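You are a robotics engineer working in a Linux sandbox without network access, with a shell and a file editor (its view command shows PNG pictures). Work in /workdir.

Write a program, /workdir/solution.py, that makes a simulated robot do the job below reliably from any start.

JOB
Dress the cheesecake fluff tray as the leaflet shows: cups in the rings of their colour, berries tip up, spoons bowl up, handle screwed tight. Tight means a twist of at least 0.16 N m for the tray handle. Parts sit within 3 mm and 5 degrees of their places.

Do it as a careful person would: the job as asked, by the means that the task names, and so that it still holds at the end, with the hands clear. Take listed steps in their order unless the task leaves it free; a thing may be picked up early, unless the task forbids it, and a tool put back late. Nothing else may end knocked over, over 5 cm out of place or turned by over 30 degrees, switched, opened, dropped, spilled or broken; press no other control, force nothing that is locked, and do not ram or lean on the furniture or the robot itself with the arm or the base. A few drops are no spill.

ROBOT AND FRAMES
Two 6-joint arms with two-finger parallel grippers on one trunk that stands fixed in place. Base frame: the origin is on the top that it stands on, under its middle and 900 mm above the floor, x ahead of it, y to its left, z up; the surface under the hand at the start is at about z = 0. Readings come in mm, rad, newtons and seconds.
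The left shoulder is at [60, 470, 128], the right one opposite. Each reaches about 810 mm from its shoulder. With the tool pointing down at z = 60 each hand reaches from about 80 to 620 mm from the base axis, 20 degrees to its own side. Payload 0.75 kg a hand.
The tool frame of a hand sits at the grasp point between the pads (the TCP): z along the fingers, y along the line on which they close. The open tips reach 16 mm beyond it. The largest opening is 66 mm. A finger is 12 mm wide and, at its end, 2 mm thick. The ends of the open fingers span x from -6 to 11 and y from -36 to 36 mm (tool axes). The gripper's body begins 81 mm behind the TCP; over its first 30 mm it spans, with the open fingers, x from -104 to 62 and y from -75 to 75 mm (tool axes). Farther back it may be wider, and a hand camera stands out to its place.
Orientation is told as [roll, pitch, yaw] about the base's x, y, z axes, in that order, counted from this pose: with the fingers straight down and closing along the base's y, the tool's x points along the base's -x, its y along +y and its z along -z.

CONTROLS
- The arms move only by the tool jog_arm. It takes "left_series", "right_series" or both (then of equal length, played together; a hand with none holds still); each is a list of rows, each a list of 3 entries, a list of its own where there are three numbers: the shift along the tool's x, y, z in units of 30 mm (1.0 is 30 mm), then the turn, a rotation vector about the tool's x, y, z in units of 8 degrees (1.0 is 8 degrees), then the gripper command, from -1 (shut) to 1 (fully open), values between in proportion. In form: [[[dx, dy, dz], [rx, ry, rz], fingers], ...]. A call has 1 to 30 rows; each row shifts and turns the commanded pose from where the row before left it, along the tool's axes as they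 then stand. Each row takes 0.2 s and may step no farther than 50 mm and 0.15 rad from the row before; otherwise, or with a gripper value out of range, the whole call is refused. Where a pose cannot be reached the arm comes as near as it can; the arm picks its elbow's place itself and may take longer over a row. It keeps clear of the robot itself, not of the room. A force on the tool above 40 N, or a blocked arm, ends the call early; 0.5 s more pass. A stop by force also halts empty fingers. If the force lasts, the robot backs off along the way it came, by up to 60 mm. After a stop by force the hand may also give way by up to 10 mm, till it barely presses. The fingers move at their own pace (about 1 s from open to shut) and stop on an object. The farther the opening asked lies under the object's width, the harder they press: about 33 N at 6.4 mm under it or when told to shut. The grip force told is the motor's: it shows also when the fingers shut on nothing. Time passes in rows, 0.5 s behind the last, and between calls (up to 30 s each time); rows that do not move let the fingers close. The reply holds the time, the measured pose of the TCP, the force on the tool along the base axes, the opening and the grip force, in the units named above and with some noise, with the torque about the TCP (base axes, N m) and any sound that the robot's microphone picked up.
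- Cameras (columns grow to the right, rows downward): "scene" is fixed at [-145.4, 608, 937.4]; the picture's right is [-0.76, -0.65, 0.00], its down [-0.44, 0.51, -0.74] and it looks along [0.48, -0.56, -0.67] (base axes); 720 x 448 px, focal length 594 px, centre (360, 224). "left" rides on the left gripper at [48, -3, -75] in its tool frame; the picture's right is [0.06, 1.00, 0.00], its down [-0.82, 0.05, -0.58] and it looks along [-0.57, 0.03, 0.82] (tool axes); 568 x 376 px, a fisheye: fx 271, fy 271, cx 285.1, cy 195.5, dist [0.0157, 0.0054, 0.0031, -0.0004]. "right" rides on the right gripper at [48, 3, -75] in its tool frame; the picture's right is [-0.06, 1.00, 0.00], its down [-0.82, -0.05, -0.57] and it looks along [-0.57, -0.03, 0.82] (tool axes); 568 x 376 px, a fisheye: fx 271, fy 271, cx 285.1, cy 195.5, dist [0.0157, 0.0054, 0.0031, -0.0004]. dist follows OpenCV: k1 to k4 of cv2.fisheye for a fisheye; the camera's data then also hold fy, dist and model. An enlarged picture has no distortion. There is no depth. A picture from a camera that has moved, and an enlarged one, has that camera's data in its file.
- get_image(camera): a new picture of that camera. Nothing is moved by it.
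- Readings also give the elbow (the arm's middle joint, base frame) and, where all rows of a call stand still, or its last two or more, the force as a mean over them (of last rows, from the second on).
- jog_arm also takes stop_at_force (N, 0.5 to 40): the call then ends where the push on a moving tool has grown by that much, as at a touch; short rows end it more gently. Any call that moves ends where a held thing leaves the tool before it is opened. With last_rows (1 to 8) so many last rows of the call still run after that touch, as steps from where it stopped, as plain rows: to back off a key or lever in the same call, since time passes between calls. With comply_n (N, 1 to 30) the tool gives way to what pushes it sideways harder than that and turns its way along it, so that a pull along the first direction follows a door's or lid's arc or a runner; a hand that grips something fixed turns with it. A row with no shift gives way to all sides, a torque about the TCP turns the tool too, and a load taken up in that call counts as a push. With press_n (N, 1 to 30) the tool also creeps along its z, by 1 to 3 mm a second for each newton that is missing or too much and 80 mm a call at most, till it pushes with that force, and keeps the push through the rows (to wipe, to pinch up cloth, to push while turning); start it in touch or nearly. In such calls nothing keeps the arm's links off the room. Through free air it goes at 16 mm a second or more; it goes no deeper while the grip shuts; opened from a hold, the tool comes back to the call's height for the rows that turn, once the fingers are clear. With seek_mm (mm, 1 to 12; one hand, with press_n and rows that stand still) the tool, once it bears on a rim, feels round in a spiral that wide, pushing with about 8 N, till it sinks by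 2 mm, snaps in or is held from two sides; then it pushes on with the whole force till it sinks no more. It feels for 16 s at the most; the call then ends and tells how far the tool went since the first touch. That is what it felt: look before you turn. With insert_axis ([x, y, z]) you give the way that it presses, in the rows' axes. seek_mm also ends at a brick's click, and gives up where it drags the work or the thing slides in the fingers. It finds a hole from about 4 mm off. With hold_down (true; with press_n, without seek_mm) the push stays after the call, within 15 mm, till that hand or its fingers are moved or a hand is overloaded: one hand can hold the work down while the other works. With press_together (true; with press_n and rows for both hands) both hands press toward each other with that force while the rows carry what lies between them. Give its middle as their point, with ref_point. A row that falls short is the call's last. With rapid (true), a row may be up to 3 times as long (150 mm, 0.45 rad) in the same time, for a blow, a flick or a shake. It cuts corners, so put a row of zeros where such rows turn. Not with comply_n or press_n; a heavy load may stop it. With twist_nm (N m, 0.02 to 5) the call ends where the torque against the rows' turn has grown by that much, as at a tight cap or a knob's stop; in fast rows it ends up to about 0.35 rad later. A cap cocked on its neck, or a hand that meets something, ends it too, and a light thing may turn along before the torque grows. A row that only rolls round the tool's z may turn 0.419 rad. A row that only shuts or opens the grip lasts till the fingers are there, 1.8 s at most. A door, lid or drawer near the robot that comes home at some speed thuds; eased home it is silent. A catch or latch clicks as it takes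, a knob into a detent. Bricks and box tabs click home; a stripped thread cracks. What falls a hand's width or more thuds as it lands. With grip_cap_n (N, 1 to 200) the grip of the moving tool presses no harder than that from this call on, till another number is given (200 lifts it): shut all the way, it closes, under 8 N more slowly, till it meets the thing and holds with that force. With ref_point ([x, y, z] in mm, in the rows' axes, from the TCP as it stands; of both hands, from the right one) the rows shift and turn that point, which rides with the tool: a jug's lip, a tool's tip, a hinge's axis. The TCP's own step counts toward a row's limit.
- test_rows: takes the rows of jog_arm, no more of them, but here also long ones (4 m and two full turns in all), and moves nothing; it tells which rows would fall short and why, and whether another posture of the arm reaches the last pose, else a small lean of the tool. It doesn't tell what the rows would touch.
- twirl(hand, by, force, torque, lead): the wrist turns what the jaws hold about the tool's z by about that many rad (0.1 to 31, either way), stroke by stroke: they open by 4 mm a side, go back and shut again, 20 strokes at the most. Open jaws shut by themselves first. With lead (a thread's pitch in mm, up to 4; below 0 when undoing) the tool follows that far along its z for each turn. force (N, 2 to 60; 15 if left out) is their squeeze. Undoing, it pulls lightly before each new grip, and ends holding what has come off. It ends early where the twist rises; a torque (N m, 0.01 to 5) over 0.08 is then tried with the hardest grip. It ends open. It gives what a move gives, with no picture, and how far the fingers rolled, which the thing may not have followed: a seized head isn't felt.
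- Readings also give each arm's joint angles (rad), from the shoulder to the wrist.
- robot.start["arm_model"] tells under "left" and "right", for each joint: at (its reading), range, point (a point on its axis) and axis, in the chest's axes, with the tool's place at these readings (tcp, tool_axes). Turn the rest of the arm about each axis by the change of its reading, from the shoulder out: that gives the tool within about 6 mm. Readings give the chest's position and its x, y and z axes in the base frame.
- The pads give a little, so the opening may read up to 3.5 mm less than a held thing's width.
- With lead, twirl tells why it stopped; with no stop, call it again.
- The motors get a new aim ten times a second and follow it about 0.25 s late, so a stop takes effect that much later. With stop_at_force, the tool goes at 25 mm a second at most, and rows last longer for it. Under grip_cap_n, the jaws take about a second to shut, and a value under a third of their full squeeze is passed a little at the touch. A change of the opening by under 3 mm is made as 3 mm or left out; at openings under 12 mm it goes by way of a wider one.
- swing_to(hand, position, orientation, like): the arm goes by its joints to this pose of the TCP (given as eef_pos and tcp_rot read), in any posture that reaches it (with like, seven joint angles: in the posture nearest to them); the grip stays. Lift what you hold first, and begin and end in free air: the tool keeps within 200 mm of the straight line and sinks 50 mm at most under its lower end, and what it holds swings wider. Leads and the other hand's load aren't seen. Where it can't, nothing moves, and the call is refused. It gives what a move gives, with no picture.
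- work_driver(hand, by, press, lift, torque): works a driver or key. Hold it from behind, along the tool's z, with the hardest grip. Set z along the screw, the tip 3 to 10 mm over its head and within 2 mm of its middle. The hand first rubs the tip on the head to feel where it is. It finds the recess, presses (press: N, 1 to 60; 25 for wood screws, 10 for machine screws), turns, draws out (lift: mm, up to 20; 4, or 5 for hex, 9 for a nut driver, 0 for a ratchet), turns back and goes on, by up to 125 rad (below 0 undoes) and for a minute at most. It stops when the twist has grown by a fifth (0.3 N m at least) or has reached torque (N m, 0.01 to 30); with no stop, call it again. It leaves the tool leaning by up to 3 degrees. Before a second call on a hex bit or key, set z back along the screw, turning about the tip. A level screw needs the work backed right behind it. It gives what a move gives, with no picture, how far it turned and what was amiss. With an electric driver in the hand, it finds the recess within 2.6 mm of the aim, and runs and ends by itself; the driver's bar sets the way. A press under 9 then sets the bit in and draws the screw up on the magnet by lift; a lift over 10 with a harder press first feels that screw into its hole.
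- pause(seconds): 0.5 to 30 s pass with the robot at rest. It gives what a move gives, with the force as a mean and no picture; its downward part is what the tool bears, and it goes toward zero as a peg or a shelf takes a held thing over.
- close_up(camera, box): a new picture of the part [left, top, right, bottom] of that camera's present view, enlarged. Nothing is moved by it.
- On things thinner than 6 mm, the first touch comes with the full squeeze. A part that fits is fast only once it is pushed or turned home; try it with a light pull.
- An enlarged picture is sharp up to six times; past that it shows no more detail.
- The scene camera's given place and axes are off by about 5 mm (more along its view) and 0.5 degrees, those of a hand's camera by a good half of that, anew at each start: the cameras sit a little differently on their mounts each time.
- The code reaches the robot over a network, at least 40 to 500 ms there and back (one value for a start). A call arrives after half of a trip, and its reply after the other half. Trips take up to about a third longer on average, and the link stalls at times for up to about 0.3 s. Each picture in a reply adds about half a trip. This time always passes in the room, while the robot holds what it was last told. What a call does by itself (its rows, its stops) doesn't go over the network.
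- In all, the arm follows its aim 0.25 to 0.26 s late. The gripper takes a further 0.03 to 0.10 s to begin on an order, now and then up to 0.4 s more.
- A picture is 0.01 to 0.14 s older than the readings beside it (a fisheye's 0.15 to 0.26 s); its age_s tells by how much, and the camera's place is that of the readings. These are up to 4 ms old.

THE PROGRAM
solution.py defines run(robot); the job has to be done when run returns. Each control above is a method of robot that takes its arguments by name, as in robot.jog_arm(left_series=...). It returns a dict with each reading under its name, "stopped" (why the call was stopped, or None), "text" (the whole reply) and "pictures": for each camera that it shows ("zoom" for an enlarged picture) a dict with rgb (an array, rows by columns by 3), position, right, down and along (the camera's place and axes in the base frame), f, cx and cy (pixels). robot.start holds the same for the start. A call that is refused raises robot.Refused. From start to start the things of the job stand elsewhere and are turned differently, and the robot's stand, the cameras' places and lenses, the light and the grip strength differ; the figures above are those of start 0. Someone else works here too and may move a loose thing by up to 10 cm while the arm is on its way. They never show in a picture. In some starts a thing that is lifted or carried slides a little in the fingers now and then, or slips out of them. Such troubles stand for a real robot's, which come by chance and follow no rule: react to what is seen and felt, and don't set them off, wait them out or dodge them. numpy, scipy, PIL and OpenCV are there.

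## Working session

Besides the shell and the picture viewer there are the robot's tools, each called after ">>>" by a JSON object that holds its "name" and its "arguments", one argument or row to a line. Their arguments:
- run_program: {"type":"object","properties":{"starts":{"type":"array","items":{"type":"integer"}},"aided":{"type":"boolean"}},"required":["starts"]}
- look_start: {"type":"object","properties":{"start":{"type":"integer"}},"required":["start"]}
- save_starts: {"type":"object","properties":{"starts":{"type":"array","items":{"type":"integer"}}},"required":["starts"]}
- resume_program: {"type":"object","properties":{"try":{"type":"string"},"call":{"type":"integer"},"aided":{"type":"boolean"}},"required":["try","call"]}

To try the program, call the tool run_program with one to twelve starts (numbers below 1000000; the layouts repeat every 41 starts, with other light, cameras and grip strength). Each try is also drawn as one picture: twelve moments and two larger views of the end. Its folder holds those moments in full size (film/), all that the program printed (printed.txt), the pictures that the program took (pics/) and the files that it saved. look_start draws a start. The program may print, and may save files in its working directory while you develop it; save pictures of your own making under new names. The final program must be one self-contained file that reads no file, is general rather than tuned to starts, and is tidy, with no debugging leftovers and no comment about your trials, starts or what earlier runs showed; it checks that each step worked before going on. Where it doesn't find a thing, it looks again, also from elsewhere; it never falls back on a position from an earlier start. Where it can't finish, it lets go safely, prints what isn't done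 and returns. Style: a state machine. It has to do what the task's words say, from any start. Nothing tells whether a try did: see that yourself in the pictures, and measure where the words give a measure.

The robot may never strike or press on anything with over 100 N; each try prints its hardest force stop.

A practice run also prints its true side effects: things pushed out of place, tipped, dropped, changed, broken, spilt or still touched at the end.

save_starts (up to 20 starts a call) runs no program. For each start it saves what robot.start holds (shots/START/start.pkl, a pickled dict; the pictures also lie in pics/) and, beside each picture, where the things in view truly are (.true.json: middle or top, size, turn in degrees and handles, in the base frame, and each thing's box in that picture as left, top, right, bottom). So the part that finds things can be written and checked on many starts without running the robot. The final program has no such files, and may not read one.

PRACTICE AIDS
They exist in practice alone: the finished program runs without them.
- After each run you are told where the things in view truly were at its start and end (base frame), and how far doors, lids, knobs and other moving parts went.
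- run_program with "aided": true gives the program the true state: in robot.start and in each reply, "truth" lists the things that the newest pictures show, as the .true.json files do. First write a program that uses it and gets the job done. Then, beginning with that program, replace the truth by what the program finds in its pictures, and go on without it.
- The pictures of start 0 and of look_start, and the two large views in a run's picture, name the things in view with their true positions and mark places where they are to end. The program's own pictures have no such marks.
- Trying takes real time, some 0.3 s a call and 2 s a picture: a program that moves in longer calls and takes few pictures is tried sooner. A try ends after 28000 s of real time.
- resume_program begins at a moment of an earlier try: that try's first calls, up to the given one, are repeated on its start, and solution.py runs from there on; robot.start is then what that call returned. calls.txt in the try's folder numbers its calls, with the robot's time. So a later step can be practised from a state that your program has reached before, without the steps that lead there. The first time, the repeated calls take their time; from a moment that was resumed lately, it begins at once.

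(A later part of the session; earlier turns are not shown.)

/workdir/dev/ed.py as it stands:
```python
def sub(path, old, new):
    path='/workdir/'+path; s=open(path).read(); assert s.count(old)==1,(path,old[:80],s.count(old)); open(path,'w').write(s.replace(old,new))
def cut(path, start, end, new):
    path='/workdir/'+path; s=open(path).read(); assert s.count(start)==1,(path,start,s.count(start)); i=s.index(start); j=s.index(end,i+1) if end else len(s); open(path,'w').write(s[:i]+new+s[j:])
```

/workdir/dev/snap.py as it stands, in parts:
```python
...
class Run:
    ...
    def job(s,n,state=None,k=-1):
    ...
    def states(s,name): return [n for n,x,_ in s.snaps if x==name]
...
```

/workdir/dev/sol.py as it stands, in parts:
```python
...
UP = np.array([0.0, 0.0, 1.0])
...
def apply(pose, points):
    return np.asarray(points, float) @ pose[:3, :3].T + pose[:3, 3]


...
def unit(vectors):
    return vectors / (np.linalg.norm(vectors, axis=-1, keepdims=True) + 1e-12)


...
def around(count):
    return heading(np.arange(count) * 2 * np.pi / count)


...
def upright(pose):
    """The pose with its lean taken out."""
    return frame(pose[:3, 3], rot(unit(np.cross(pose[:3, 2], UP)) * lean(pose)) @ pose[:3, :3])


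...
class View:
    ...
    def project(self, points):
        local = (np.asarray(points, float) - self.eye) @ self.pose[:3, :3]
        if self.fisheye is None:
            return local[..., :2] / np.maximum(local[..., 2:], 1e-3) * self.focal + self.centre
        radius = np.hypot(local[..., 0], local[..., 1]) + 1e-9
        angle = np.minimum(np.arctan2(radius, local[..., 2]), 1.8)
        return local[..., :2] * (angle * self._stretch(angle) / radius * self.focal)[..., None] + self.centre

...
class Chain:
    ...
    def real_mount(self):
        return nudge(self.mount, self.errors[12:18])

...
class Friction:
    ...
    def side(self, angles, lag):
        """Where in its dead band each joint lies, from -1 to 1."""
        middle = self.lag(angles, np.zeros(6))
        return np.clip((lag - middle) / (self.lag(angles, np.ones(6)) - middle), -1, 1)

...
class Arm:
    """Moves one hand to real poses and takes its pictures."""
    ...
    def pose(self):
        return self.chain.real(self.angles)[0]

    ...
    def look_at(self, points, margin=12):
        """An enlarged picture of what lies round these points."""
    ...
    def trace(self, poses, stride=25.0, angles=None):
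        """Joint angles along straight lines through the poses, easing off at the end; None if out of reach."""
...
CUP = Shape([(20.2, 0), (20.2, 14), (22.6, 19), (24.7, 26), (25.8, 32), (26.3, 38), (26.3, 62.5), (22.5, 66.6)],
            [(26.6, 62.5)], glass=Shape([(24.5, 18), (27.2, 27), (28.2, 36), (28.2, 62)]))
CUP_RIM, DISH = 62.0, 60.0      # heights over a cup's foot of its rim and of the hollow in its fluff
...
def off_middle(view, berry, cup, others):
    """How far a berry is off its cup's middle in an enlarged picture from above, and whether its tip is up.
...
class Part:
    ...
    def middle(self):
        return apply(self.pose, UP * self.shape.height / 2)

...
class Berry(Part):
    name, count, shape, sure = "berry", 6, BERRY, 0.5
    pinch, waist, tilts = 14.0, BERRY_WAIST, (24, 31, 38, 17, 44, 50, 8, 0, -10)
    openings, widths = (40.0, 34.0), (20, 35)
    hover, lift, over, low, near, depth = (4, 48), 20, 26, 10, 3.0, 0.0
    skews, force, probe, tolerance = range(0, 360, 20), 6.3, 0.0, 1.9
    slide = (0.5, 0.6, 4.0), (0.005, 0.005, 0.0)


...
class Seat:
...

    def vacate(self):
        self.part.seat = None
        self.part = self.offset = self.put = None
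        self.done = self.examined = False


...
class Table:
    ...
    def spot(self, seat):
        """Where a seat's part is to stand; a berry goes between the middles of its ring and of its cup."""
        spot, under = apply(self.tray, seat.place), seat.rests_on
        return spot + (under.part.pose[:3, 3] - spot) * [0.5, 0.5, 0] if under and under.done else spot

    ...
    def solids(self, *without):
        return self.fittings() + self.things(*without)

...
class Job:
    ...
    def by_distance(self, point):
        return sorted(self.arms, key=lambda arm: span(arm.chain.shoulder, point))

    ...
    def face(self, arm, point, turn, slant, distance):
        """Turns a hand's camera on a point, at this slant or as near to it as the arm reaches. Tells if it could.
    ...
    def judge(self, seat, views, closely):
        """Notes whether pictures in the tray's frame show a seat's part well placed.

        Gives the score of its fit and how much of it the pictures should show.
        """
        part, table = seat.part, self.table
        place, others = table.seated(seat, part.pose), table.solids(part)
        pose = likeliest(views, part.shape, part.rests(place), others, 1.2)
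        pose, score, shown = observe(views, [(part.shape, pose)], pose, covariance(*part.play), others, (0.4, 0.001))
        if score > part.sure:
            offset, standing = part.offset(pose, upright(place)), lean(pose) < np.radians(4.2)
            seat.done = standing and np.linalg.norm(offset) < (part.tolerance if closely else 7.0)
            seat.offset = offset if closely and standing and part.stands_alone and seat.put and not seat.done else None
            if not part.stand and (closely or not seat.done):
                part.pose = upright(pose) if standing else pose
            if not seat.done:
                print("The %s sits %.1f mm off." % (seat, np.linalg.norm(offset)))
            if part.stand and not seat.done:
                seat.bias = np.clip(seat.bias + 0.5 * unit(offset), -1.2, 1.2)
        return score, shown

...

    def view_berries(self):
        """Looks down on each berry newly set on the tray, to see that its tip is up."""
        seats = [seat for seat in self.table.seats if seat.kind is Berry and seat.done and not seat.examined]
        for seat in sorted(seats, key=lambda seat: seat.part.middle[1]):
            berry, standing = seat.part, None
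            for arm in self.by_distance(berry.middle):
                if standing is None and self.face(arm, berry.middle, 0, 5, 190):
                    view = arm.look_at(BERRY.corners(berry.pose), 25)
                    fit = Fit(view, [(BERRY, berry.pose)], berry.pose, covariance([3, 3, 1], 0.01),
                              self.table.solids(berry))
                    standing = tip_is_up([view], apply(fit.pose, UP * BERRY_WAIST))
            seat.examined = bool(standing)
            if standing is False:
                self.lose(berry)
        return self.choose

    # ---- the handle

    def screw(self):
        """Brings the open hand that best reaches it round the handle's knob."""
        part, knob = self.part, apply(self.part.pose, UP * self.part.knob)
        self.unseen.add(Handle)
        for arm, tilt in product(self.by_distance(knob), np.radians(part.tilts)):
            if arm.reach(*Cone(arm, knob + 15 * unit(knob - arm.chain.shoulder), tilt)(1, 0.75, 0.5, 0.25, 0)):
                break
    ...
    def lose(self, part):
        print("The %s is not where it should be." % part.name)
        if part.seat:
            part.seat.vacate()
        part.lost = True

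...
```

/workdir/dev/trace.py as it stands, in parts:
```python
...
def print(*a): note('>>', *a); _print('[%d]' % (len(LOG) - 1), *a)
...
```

```bash
cd /workdir && python3 - <<'E'
import sys; sys.path.insert(0,'dev')
from ed import *
cut('src/70_job.py','    def view_berries(self):','    # ---- the handle','''    def view_berries(self):
        """Looks down on each berry on the tray, to see that its tip is up and that it stands in its cup's middle."""
        seats = [seat for seat in self.table.seats if seat.kind is Berry and seat.part and seat.rests_on.part]
        for seat in sorted(seats, key=lambda seat: seat.part.middle[1]):
            berry, cup = seat.part, seat.rests_on.part
            offset = standing = None
            for arm in self.by_distance(berry.middle):
                inward = unit((arm.chain.shoulder - berry.middle) * [1, 1, 0])
                if offset is None and any(self.face(arm, berry.middle + back * inward, 115, 0, 170)
                                          for back in range(0, 100, 16)):
                    view = arm.look_at(apply(cup.pose, CUP.radius * around(12) + UP * CUP_RIM), 8)
                    offset, standing = off_middle(view, berry.pose, cup.pose, self.table.solids(berry, cup))
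            if standing is False and not seat.examined:
                self.lose(berry)
            elif offset is not None:
                seat.mark(offset, Berry.close_tolerance + 0.1 * berry.attempts + 0.4 * seat.examined)
                seat.examined = seat.done
        return self.choose

''')
sub('src/70_job.py','''            seat.done = standing and np.linalg.norm(offset) < (part.tolerance if closely else 7.0)
            seat.offset = offset if closely and standing and part.stands_alone and seat.put and not seat.done else None
            if not part.stand and (closely or not seat.done):
                part.pose = upright(pose) if standing else pose
            if not seat.done:
                print("The %s sits %.1f mm off." % (seat, np.linalg.norm(offset)))
''','''            seat.mark(offset, (part.tolerance if closely else 7.0) * standing, closely and standing)
            if not part.stand and (closely or not seat.done):
                part.pose = upright(pose) if standing else pose
''')
sub('src/60_parts.py','''    def vacate(self):
''','''    def mark(self, offset, tolerance, exact=True):
        """Notes how far off its part stands; exact tells that shifting it back by that much would put it right."""
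        self.done = np.linalg.norm(offset) < tolerance
        self.offset = offset if exact and self.put and self.part.stands_alone and not self.done else None
        if not self.done:
            print("The %s sits %.1f mm off." % (self, np.linalg.norm(offset)))

    def vacate(self):
''')
sub('src/60_parts.py','''    skews, force, probe, tolerance = range(0, 360, 20), 6.3, 0.0, 1.9
''','''    skews, force, probe, tolerance, close_tolerance = range(0, 360, 20), 6.3, 0.0, 4.5, 1.4
''')
sub('src/60_parts.py','''[0.5, 0.5, 0] if under''','''[0.3, 0.3, 0] if under''')
E
cat > dev/y7.py <<'E'
from snap import *
import sol
def move(arm,*poses,**k):
    arm.angles=arm.trace(poses)[-1]
Arm.move=move
for name in ('026_start16','026_start22','026_start27'):
    R=Run(name); n=R.states('view_berries')[-1]; job=R.job(n,'view_berries'); out=''; t=time.process_time()
    for seat in sorted(job.table.seats[12:18],key=lambda s:s.part.middle[1]):
        p=seat.part.middle; arm=job.by_distance(p)[0]; inward=unit((arm.chain.shoulder-p)*[1,1,0])
        ok=any(job.face(arm,p+back*inward,115,0,170) for back in range(0,100,16))
        cam=arm.pose@arm.chain.real_mount(); arm.lens.pose=cam
        out+=' %s %s %s %d° %d %s;'%(p[:2].round(),arm.side[0],ok,np.degrees(np.arccos(unit(cam[:3,3]-p)[2])),np.linalg.norm(cam[:3,3]-p),arm.lens.project(p).round())
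    print(name,out,'%.1fs'%(time.process_time()-t))
E
bash dev/py.sh dev/y7.py
```

```text
026_start16  [326. -38.] r True 0° 165 [289.  85.]; [393.   0.] l True 14° 177 [216.  50.]; [258.   2.] l True 0° 171 [285.  84.]; [394.  81.] l True 0° 171 [285.  84.]; [256.  82.] l True 0° 171 [285.  84.]; [325. 121.] l True 0° 171 [285.  84.]; 1.0s
026_start22  [323. -91.] r True 0° 168 [290.  83.]; [254. -51.] r True 0° 168 [290.  83.]; [391. -50.] r True 0° 168 [290.  83.]; [254.  28.] l True 0° 163 [279.  83.]; [393.  29.] l True 6° 164 [255.  70.]; [321.  69.] l True 0° 163 [279.  83.]; 0.6s
026_start27  [331. -87.] r True 1° 170 [288.  95.]; [401. -48.] r True 4° 171 [311.  83.]; [263. -47.] r True 1° 170 [288.  95.]; [401.  31.] l True 10° 174 [235.  63.]; [262.  33.] l True 0° 171 [281.  86.]; [331.  71.] l True 0° 171 [281.  86.]; 0.7s
```

```bash
cd /workdir; ls src dev; wc -l src/*; cat dev/build.sh
```

```text
dev:
a1.py
a2.py
a3.py
a4.py
a5.py
a6.py
a7.py
a8.py
a9.py
base.py
bcup.py
bcup2.py
bcup3.py
bcup4.py
bcup_ds.py
bds.py
berr.py
berr2.py
bori.py
bori2.py
bori3.py
bori4.py
bori5.py
bplace.py
brel.py
brel2.py
bseq.py
bseq2.py
bshape.py
bshape2.py
bshape3.py
build.sh
bview.py
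cal.py
cam.py
cast.py
cast2.py
drop_a.py
drop_b.py
drops.py
dry.py
ds.py
e1.py
e2.py
e3.py
ed.py
endstat.py
f1.py
f2.py
ft.py
grain.py
j5.py
kin.py
kv.py
lf.py
lint.py
lv.py
mc.py
mc2.sh
mk.sh
mkds.py
mont.py
moved.py
nt.sh
o1.py
o2.py
oldmask.py
p.sh
pics.py
pnp.py
pnp_006_start0.pkl
pnp_006_start2.pkl
pnp_008_start0.pkl
py.sh
r4.py
r5.py
reach_key.py
replay0.py
rz.py
s009.py
scores.py
scr.py
seeds.py
seeds2.py
seq.py
show.py
sl.py
snap.py
sol.py
sp.py
spgrip.py
sppitch.py
spscan.py
spseq.py
spstat.py
t1.py
t2.py
tap.py
tl.py
tr.py
trace.py
x1.py
x2.py
x3.py
x3b.py
x4.py
x5.py
x6.py
x7.py
x8.py
y1.py
y2.py
y3.py
y4.py
y5.py
y6.py
y7.py
z8.pkl

src:
10_geometry.py
20_view.py
30_arm.py
40_tray.py
45_shapes.py
47_scan.py
50_room.py
60_parts.py
70_job.py
   126 src/10_geometry.py
   141 src/20_view.py
   322 src/30_arm.py
   117 src/40_tray.py
   317 src/45_shapes.py
   205 src/47_scan.py
   174 src/50_room.py
   374 src/60_parts.py
   823 src/70_job.py
  2599 total
#!/bin/bash
# build.sh [extra files]  -> solution.py ; also dev/sol.py (library without extras)
cd /workdir; cat src/[0-9]*.py > dev/sol.py; cat src/[0-9]*.py "$@" > solution.py; python3 -m py_compile solution.py && rm -rf __pycache__
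```

```bash
cd /workdir; cat src/70_job.py | head -520
```

```text
# ---------------------------------------------------------------- the job

class Job:
    """The state machine. Each state is a method that gives the next state, or None at the end."""

    SURVEYS = 3
    ATTEMPTS = 10       # tries with one part
    SEARCHES = 8        # searches in a row for one part
    INSPECTIONS = 16
    TROUBLES = 60
    LIGHT_STROKES, STROKES = 11, 30
    # azimuth from the arm's side and tilt of the hand in degrees, its distance back and its height
    SURVEY_POSES = [(0, 0, 0, 250), (90, 0, 40, 220), (55, 15, 60, 220), (90, 30, 50, 200), (30, 30, 40, 200),
                    (55, 45, 20, 190), (140, 0, 0, 220), (200, -25, 0, 240), (120, 0, 20, 220), (55, 20, 70, 260)]

    def __init__(self, robot):
        self.robot = robot
        self.arms = [Arm(robot, "right"), Arm(robot, "left")]
        self.table = None
        self.part = self.seat = None    # the part being handled and its seat; no seat while it is set aside
        self.grasp = self.goal = None   # the tool's pose on the part, and the part's pose where it is to go
        self.held = None                # the part's pose on the tool while it is held
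        self.cone = None                # the hand's swing round the handle
        self.barred = set()             # (seat, part) for which there is no way as things stand
        self.errands = []               # parts to be put on free places, in this order, before anything else
        self.unseen = set()             # the kinds of part that were handled since the last inspection
        self.surveys = self.inspections = self.troubles = self.strokes = 0
        self.engaged = False            # whether the working hand is down at its part
        self.tray_doubted = self.tray_confirmed = self.tight = False

    def run(self):
        state = self.survey
        while state:
            try:
                state = state()
            except (Trouble, self.robot.Refused, np.linalg.LinAlgError) as trouble:
                print("In %s: %s." % (state.__name__, trouble))
                self.troubles, self.tray_doubted = self.troubles + 1, isinstance(trouble, TrayMoved)
                state = None if state == self.finish else self.recover if self.troubles < self.TROUBLES else self.finish
        self.report()

    # ---- moving about

    def other(self, arm):
        return self.arms[arm is self.arms[0]]

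    def by_distance(self, point):
        return sorted(self.arms, key=lambda arm: span(arm.chain.shoulder, point))

    def try_go(self, arm, goal):
        """Moves the hand, with what it holds, clear of everything to a pose. Tells whether there was a way."""
        spheres, load, other = hand_spheres(arm.opening), [], self.other(arm)
        if self.held is not None:
            load = [self.part]
            if arm is self.part.arm:
                spheres = np.vstack([spheres, carried(self.held, self.part.spheres())])
        body = np.vstack([carried(other.pose, IDLE_HAND), arm_spheres(other.chain, other.angles)])
        if self.table and self.table.parts:
            room = self.table.room(*load, spheres=body)
        else:
            room = Room(BOARD + 95, spheres=body)
        poses = room.route(arm, arm.angles, goal, spheres)
        if poses:
            arm.move(*poses)
        return bool(poses)

    def go(self, arm, goal):
        if not self.try_go(arm, goal):
            raise Trouble("no clear way for the %s hand" % arm.side)

    def park(self, arm):
        pose = hand_at(np.array([300.0, arm.sign * 370.0, 300.0]), -0.4 * arm.sign, 0.0)
        if span(arm.pose[:3, 3], pose[:3, 3]) > 20 or arm.pose[2, 3] < 280:
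            self.go(arm, pose)

    def call_in(self, arm):
        """Sends the other arm out of this one's way."""
        self.park(self.other(arm))

    def face(self, arm, point, turn, slant, distance):
        """Turns a hand's camera on a point, at this slant or as near to it as the arm reaches. Tells if it could.

        turn is the azimuth from the line between the shoulder and the point; angles are in degrees.
        """
        self.call_in(arm)
        azimuth = bearing(point - arm.chain.shoulder) + arm.sign * np.radians(turn)
        return any(self.try_go(arm, vantage(arm, point, azimuth, np.radians(slant + more), distance + farther))
                   for more in (0, 7, 14, 22, 30) for farther in (0, 45))

    def watch(self, arm, point, stations):
        """Pictures of a point from those stations (turn, slant, distance) that can be reached."""
        return [arm.look() for station in stations if self.face(arm, point, *station)]

    # ---- getting to know the place

    def survey(self):
        """Finds the tray, calibrates each arm on it and takes stock of the parts on that arm's side."""
        self.table, self.surveys = None, self.surveys + 1
        tray, sightings, views = self.find_tray(self.arms), {}, {}
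        for arm in self.arms:
            sightings[arm], views[arm] = self.sight_from_all_round(arm, tray)
            tray = self.calibrate(sightings, views, tray)
        overviews = {arm: self.overview(arm, tray, [(-30, 240), (70, 320), (-30, 330)]) for arm in self.arms[::-1]}
        self.table = Table(tray, [arm.posed(view) for arm in self.arms for view in views[arm] + overviews[arm]])
        for kind in (Cup, Berry, Handle, Spoon):
            self.take_stock(kind, overviews)
        if len(self.table.parts) < len(self.table.seats) and self.surveys < self.SURVEYS:
            return self.survey
        return self.choose

    def find_tray(self, arms):
        """The tray's pose, up to a sixth of a turn."""
        for (x, y), arm in product([(320, 0), (320, 130), (320, -130), (400, 0), (320, 260), (320, -260)], arms):
            if self.face(arm, np.array([x, y, DECK]), 20, 15, 280):
                view = arm.look()
                pose = spot_tray(view)
                if pose is not None:
                    pose, _, share = fit_tray(view, pose)
                    if share > 0.3:
                        return frame(view.hit(view.project(pose[:3, 3]), DECK), upright(pose)[:3, :3])
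        raise Trouble("the tray is not to be seen")

    def sight_from_all_round(self, arm, tray):
        """Sightings of the tray from many postures of an arm, and the pictures taken for them."""
        self.call_in(arm)
        sightings, views = [], []
        for azimuth, tilt, back, height in self.SURVEY_POSES:
            azimuth = -arm.sign * np.radians(azimuth)
            place = np.array([tray[0, 3] - 20, tray[1, 3] + arm.sign * 50, height]) - heading(azimuth) * back
            inward = unit((arm.chain.shoulder - place) * [1, 1, 0])
            if not any(self.try_go(arm, frame(place + more * inward, hand_rotation(azimuth, np.radians(tilt))))
                       for more in (0, 35, 70)):
                continue
            views.append(arm.look())
            seen = spot_tray(views[-1])
            if seen is not None:
                seen, information, share = fit_tray(views[-1], turned_like(seen, tray))
                if share > 0.4:
                    sightings.append(sighting(views[-1], tray, seen, information))
                    arm.chain.calibrate(sightings, None)
                    arm.cast = arm.cast + np.clip(colour_cast(views[-1], seen), -0.15, 0.15) / len(sightings)
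        if len(sightings) < 5:
            raise Trouble("the %s camera saw too little of the tray" % arm.side)
        return sightings, views

    def calibrate(self, sightings, views, tray):
        """Fits the arms' errors to their sightings. Gives the tray's pose when the shoulders are where they belong."""
        seen, due = ([arm.chain.shoulder * [1, 1, 0] for arm in sightings],
                     [arm.chain.points[1] * [1, 1, 0] for arm in sightings])
        turn = rot(UP * (bearing(due[-1] - due[0]) - bearing(seen[-1] - seen[0])))
        move = frame(np.mean(due, 0), turn) @ frame(-np.mean(seen, 0))
        for arm in sightings:
            sightings[arm] = [(angles, move @ pose, weight) for angles, pose, weight in sightings[arm]]
            misfits = arm.chain.calibrate(sightings[arm], fit_fingers(views[arm], arm.chain.mount))
            if np.sum(misfits > 6) > 1:
                raise Trouble("the %s camera's views of the tray disagree" % arm.side)
        return move @ tray

    def overview(self, arm, tray, places):
        """Pictures of the arm's side of the board from places (ahead, aside) of the tray."""
        self.call_in(arm)
        places = [np.array([tray[0, 3] + ahead, tray[1, 3] + arm.sign * aside, 320]) for ahead, aside in places]
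        return [arm.look() for place in places
                if any(self.try_go(arm, frame(place - [back, 0, 0], hand_rotation(0.0, np.radians(tilt))))
                       for back, tilt in ((0, -10), (20, -3), (45, 5)))]

    def take_stock(self, kind, overviews):
        """Adds the parts of one kind to the table, with more pictures from elsewhere while some are missing."""
        table, found = self.table, []
        for more in ([], [(20, 190), (60, 260)], [(-90, 280), (20, 400)]):
            for arm, views in overviews.items():
                views += self.overview(arm, table.tray, more) if more else []
                centre = np.array([table.board[0, 3], table.tray[1, 3] + arm.sign * 280, BOARD])
                seen = [(score, pose, views) for score, pose in table.find_standing(kind, views, centre, (165, 180))]
                if kind.stand:
                    seen = self.look_closer(arm, kind, [pose for score, pose, _ in seen if score > 0.24])
                found += [(*entry, arm) for entry in seen if entry[0] > kind.sure]
            found = distinct(found, kind)[:kind.count]
            if len(found) == kind.count:
                break
        found = [(kind(arm, pose), views) for _, pose, views, arm in found]
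        table.parts += [part for part, _ in found]
        for part, views in found if kind.stand else []:
            table.stands.append((kind.stand, part.pose))
            part.pose = table.leaning(part, views)
        if kind is Cup:
            tints = [tint(views, apply(part.pose, FLUFF)) for part, views in found]
            for (part, _), flavour in zip(found, flavours(tints)):
                part.flavour = flavour

    def look_closer(self, arm, kind, poses):
        """(score, pose, pictures) for slim parts in their stands round these poses, from enlarged pictures."""
        found = []
        while poses:
            group = np.array([pose[:3, 3] for pose in poses if span(pose[:3, 3], poses[0][:3, 3]) < 190])
            poses = [pose for pose in poses if span(pose[:3, 3], poses[0][:3, 3]) >= 190]
            middle, points = np.median(group, 0), np.vstack([group, group + UP * kind.shape.height])
            views = [arm.look_at(points, 30) for turn in (0, -35) if self.face(arm, points.mean(0), turn, 32, 250)]
            found += [(score, pose, views) for score, pose in self.table.find_standing(kind, views, middle, 180)]
        return found

    # ---- choosing and planning

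    def choose(self):
        """Picks the next seat in the leaflet's order and the part for it, or the step that is due."""
        table = self.table
        for self.part in table.parts:
            if self.part.lost and self.part.searches < self.SEARCHES:
                return self.search
        if any(part.lost or part.attempts >= self.ATTEMPTS for part in self.errands):
            self.errands = []
        if self.errands:
            self.seat, self.part = None, self.errands[0]
            return self.approach
        for kind in (Cup, Spoon, Berry, Handle):
            pairs = [(seat, part) for seat in table.seats for part in table.parts
                     if seat.kind is kind and table.is_open(seat, part) and (seat, part) not in self.barred
                     and not part.lost and part.attempts < self.ATTEMPTS]
            if pairs:
                self.seat, self.part = min(pairs, key=self.urgency)
                return self.approach if self.part.seat or self.table.on_tray(self.part.middle) else self.glance
            if kind in (Cup, Berry) and kind in self.unseen and self.inspections < self.INSPECTIONS:
                return self.inspect
        self.seat, self.part = table.seats[-1], table.seats[-1].part
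        if self.seat.done and not self.tight and self.part.attempts < self.ATTEMPTS:
            self.part.attempts += 1
            return self.screw
        return self.inspect if self.unseen and self.inspections < self.INSPECTIONS else self.finish

    def urgency(self, pair):
        """Parts that lie on the tray come first and go to the nearest seat; then the farthest seat is served."""
        seat, part = pair
        spot, shoulder = self.table.spot(seat), part.arm.chain.shoulder
        if self.table.on_tray(part.middle):
            return 0, span(part.middle, spot), 0
        return 1 + part.tipped, -round(span(spot, shoulder)), span(part.middle, shoulder)

    def takes(self, arm, room, only_to_stand=False):
        """The tool poses at which an arm can take the part, the best first."""
        part = self.part
        choices = [choice for choice in part.grasps() if not only_to_stand or part.can_be_stood(choice[1])]
        return (tool for _, tool in room.postures(arm, choices, part.opening, part.way_in))

    def plans(self):
        """(arm, grasp, seat, goal): ways to take the part and set it down with the hand clear, the best first.

        A stray part that cannot go straight to its seat is stood up on the board, or else laid down there better.
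        """
        part, table = self.part, self.table
        room, ways = table.room(part), []
        if self.seat and self.seat.offset is not None:
            put, grasp = self.seat.put
            if room.along(part.way_in(table.tray @ put @ grasp), hand_spheres(part.opening)) > 0:
                part.pose = table.tray @ put
                yield part.arm, grasp, self.seat, shifted(part.pose, -self.seat.offset)
            self.seat.offset = None
        stray = part.tipped or not part.seat and table.ground(part.middle) != BOARD
        if self.seat and not (part.tipped and part.stands_alone):
            ways.append((self.seat, self.seated_goals))
        if part.stands_alone and (stray or not self.seat):
            ways.append((None, self.standing_goals))
        if part.tipped:
            ways.append((None, self.lying_goals))
        for (seat, goals), part.opening, arm in product(ways, part.openings, self.by_distance(part.middle)):
            for tool in islice(self.takes(arm, room, goals != self.lying_goals), 40):
                grasp = invert(part.pose) @ tool
                goal = self.best_goal(arm, grasp, seat, goals(arm, grasp))
                if goal is not None and self.can_carry(arm, grasp, goal):
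                    yield arm, grasp, seat, goal

    def can_carry(self, arm, grasp, goal):
        """Whether a goal near the end of the arm's reach can be got to with the part, with a little to spare."""
        part = self.part
        put, lifted = shifted(goal, UP * part.over) @ grasp, arm.reach(shifted(part.pose, UP * part.lift) @ grasp)
        if arm.chain.strain(put) < 0.95 or not lifted:
            return bool(lifted)
        spheres = np.vstack([hand_spheres(part.widths[1]), carried(invert(grasp), part.spheres())])
        farther = shifted(put, 4 * unit(put[:3, 3] - arm.chain.shoulder))
        return bool(self.table.room(part).route(arm, lifted[0], farther, spheres))

    def seated_goals(self, arm, grasp):
        """(penalty, pose) for the part in its seat."""
        part = self.part
        poses = [spun(part.pose, turn) for turn in ((0, np.pi) if part.shape.flat else part.azimuths)]
        return [(0.0, self.table.seated(self.seat, pose)) for pose in poses]

    def standing_goals(self, arm, grasp):
        """(penalty, pose) for the part standing at a free place, leaning no more than it will right itself from."""
        shape = self.part.shape
        axis = -grasp[:3, 1] * np.sign(grasp[2, 0])
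        return [(0.5 * (angle + rank), shape.resting(rot(UP * turn) @ rot(axis * np.radians(angle)), place))
                for rank, place in enumerate(self.table.free_places(self.part, arm.chain.shoulder))
                for turn in Part.azimuths[::2] for angle in (0, 7, 13, 19)]

    def lying_goals(self, arm, grasp):
        """(penalty, pose) for the part as it lies now, but where and so turned that it can be taken to be stood up."""
        part, table, room = self.part, self.table, self.table.room(self.part)
        poses = [part.shape.resting(rot(UP * turn) @ part.pose[:3, :3], place)
                 for place in table.free_places(part, arm.chain.shoulder) for turn in Part.azimuths[::2]]
        poses = [pose for pose in poses if table.on_board(part.shape.corners(pose), 20).all()
                 and room.along([shifted(pose, UP * 15)], part.spheres()) > 8]
        choices = [(0.0, pose @ grasp, pose) for grasp in part.regrasps() for pose in poses]
        good = islice(room.postures(arm, choices, part.opening, part.way_in), 60)
        return [(0.2 * rank, pose) for rank, (_, _, pose) in enumerate(good)]

    def best_goal(self, arm, grasp, seat, goals):
        """The goal that suits the hand best, or None."""
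        part = self.part
        room = self.table.room(part, seat and seat.rests_on and seat.rests_on.part)
        puts = room.postures(arm, [(penalty, goal @ grasp, goal) for penalty, goal in goals], part.opening,
                             lambda tool: [shifted(tool, UP * part.over)] + part.way_in(tool))
        return next((goal for _, _, goal in puts), None)

    # ---- one part after the other

    def glance(self):
        """Looks down on the part on the way to it, to see that it and the things round it are where they were."""
        point = self.part.middle
        views = self.watch(self.by_distance(point)[0], point, [(0, 16, 280)])
        return self.approach if self.roll_call(views) else self.choose

    def roll_call(self, views, *without):
        """Notes which loose parts the pictures ought to show and do not. Tells whether all were there."""
        table, missing = self.table, []
        for part in table.parts:
            near = [view for view in views if np.linalg.norm(view.eye - part.middle) < 360]
            if near and not (part.lost or part.seat or part.stand or part in without):
                pivot, doubt = frame(part.middle), covariance([3, 3, 1], 0.01)
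                seen, score, shown = observe(near, [(part.shape, part.pose)], pivot, doubt, table.solids(part))
                if shown > 0.7 and score < 0.7 * part.sure:
                    missing.append(part)
                elif score > part.sure and span(seen[:3, 3], part.middle) > 4:
                    part.pose = shifted(part.pose, (seen[:3, 3] - part.middle) * [1, 1, 0])
        for part in missing:
            self.lose(part)
        return not missing

    def approach(self):
        """Brings the open hand near the part and sees exactly where it stands."""
        part, table, due = self.part, self.table, self.seat
        for arm, grasp, seat, goal in islice(self.plans(), 6):
            self.call_in(arm)
            if abs(arm.opening - part.opening) > 2:
                arm.set_opening(part.opening)
            if self.try_go(arm, part.way_in(part.pose @ grasp)[0]):
                part.arm, self.grasp, self.seat, self.goal = arm, grasp, seat, goal
                break
        else:
            self.barred |= {(seat, part) for seat in table.seats if part.tipped or seat is due}
            self.errands = []
            return self.make_room if due and not part.seat else self.choose
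        part.attempts += 1
        if due and due.offset is not None:
            return self.grip
        view = self.picture_of(part.pose)
        if not self.sight_part(view):
            self.lose(part)
        if not self.roll_call([view], part) or part.lost:
            return self.choose
        way = part.way_in(part.pose @ self.grasp)
        return self.grip if table.room(part).along(way, hand_spheres(part.opening)) > -1 else self.choose

    def sight_part(self, view):
        """Corrects the part's pose by a picture from the hand that hovers over it. Tells whether that shows it."""
        part, table, pose = self.part, self.table, self.part.pose
        others, doubt = table.solids(part), covariance([2.5, 2.5, 1.3], [0.01, 0.01, 0])
        if part.seat:
            seen = self.sight_seat(part.seat, part.arm.look())
            pose, doubt = seen @ pose, covariance([2.0, 2.0, 0.5], [0.01, 0.01, 0])
            if part.stand:
                part.pose = pose
                return True
        elif part.tipped:
            doubt = covariance(2.0, 0.07)
        stands = [stand for stand in table.stands if span(stand[1][:3, 3], pose[:3, 3]) < 6 and not part.tipped]
        if stands:
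            others = [solid for solid in others if span(solid[1][:3, 3], pose[:3, 3]) > 6]
        pivot = frame(apply(pose, UP * part.waist * part.tipped))
        fit = Fit(view, [(part.shape, pose)] + stands, pivot, doubt, others)
        if fit.score > part.sure:
            pose = fit.pose @ invert(pivot) @ pose
            part.pose = frame(pose[:3, 3], part.pose[:3, :3]) if lean(pose) < np.radians(4) else pose
        return fit.score > part.sure

    def picture_of(self, pose):
        """A picture from the working hand of the part at this pose."""
        arm = self.part.arm
        return arm.look() if isinstance(self.part, Cup) else arm.look_at(self.part.shape.corners(pose), 45)

    def sight_seat(self, seat, view, insist=False):
        """The move from where a seat is believed to where the working hand's camera sees it."""
        part, table = self.part, self.table
        spot = table.spot(seat)
        held = [(part.shape, part.pose if self.held is None else view.hand @ self.held)]
        seen = table.sight_tray(view, spot, part, held=held)
        if seen is None and insist:
            raise TrayMoved("the tray is not where it was")
        seen = np.eye(4) if seen is None else seen
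        if seat.kind is Spoon:
            sleeve = frame(apply(seen, spot - UP * 0.5))
            others = [(shape, seen @ pose) for shape, pose in table.things(part)] + held
            view = part.arm.look_at(apply(sleeve, UP * SLEEVE.height))
            fit = Fit(view, [(SLEEVE, sleeve)], sleeve, covariance([0.8, 0.8, 0.2], 0.001), others)
            if fit.score > 0.4:
                seen = fit.pose @ invert(sleeve) @ seen
        return seen

    def grip(self):
        """Takes the part and lifts it; by very little if it only has to be shifted in its seat."""
        part, arm = self.part, self.part.arm
        grasp, self.engaged = part.pose @ self.grasp, True
        arm.move(*part.way_in(grasp)[1:], stride=12)
        arm.settle(grasp, within=(0.7, 0.7, 1.2))
        if part.tipped and part.shape.flat:
            arm.move(shifted(grasp, -UP * 6), stride=3, free=False)
        arm.set_opening(0, part.force)
        held = invert(arm.pose) @ part.pose
        self.held = shifted(held, [0, -apply(held @ self.grasp, PINCH)[1], 0])
        slight = self.seat and self.seat.offset is not None
        if part.seat:
            part.seat.vacate()
        if not part.widths[0] < arm.opening < part.widths[1]:
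            self.held = None
            self.lose(part)
            raise Trouble("the fingers did not close on the %s" % part.name)
        self.errands = [other for other in self.errands if other is not part]
        if slight:
            return self.touch_down
        arm.move(arm.aimed(shifted(grasp, UP * part.lift)), stride=10)
        return self.carry

    def holds(self):
        return self.held is not None and self.part.arm.opening > self.part.widths[0] / 2

    def check_hold(self):
        if not self.holds():
            raise Trouble("the fingers do not hold the %s" % self.part.name)

    def carry(self):
        """Brings the part over its goal and aims it there, from high and again from low."""
        part, arm = self.part, self.part.arm
        self.check_hold()
        if not self.try_go(arm, shifted(self.goal, UP * part.over) @ invert(self.held)):
            return self.set_aside if self.seat else self.let_go
        if not self.seat:
            return self.let_go
        if not self.aim() and part.stands_alone:
            print("The %s is not in the fingers as it was taken." % part.name)
            return self.set_aside
        self.hold_at(part.low, (1.2, 1.2, 3.0))
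        self.aim()
        return self.lower

    def aim(self):
        """Sees how the part sits in the fingers and where its seat lies. Tells whether the part was made out."""
        part, arm, seat = self.part, self.part.arm, self.seat
        self.check_hold()
        view = self.picture_of(arm.pose @ self.held)
        pose, pinch = view.hand @ self.held, frame(apply(view.hand, PINCH))
        doubt = covariance(*part.slide, rot(UP * bearing(facing(view.hand))))
        fits = (Fit(view, [(part.shape, pose)], pinch, doubt * growth ** 2, self.table.solids(part))
                for growth in (1.0, 2.5))
        fit = next((fit for fit in fits if fit.score > part.sure), None)
        if fit:
            self.held = invert(view.hand) @ fit.pose @ invert(pinch) @ pose
        seen = self.sight_seat(seat, view if isinstance(part, Cup) else arm.look(), not self.tray_confirmed)
        aside = part.probe * (0, 1, -1, 2, -2)[seat.blocked % 5] * facing(view.hand)
        self.goal = frame(apply(seen, self.table.spot(seat)) + seat.bias + aside, self.goal[:3, :3])
        return fit is not None

    def hold_at(self, height, within):
        """Brings the part's foot to rest at a height over its goal."""
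        arm, foot = self.part.arm, self.held[:3, 3]
        target = shifted(self.goal, UP * height) @ invert(self.held)
        if np.linalg.norm(arm.miss(target, foot) / within) > 1:
            arm.move(arm.aimed(target, foot), stride=12)
            arm.settle(target, foot, within)

    def sink_to(self, height):
        """Lowers the part slowly toward a height over its goal. Tells how far above that it stays."""
        arm, foot = self.part.arm, self.held[:3, 3]
        target = shifted(self.goal, UP * height) @ invert(self.held)
        arm.move(arm.aimed(target, foot), stride=4.5, free=False)
        return arm.miss(target, foot)[2]

    def lower(self):
        """Lowers the part into its seat, and makes sure that it goes in."""
        part = self.part
        self.hold_at(part.low, (0.6, 0.6, 2.5))
        for height in np.linspace(part.low, part.near, 2 + int(part.low / 20))[1:]:
            if self.sink_to(height) > 3.5:
                self.seat.blocked += 1
                raise Trouble("the %s does not go into its seat" % part.name)
        return self.touch_down

    def touch_down(self):
        """Trues the part up just over its place and sets it down; a berry again if the hand drifts on the way."""
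        part, arm, foot = self.part, self.part.arm, self.held[:3, 3]
        put = shifted(self.goal, UP * part.near) @ invert(self.held)
        for _ in range(3 if isinstance(part, Berry) else 1):
            arm.settle(put, foot, (0.5, 0.9, 2.5) if part.stand else (0.7, 0.7, 1.8), tries=4, free=False)
            for height in part.depth - (np.arange(4) * 3 if part.stand else np.arange(3) * 1.5):
                short = self.sink_to(height)
                if short > 1.6 if part.stand else height + short < 1.5:
                    break
            if span(apply(arm.pose, foot), self.goal[:3, 3]) < 0.9:
                break
        if part.stand:
            arm.move(shifted(arm.pose, -UP * 0.3), free=False)
        return self.release

    def release(self):
        part, seat = self.part, self.seat
        self.check_hold()
        part.pose = self.table.seated(seat, self.goal)
        seat.take(part)
        seat.put = invert(self.table.tray) @ part.arm.pose @ self.held, invert(self.held)
        self.unseen.add(type(part))
        self.strokes *= seat.kind is not Handle
        self.open_and_withdraw()
```

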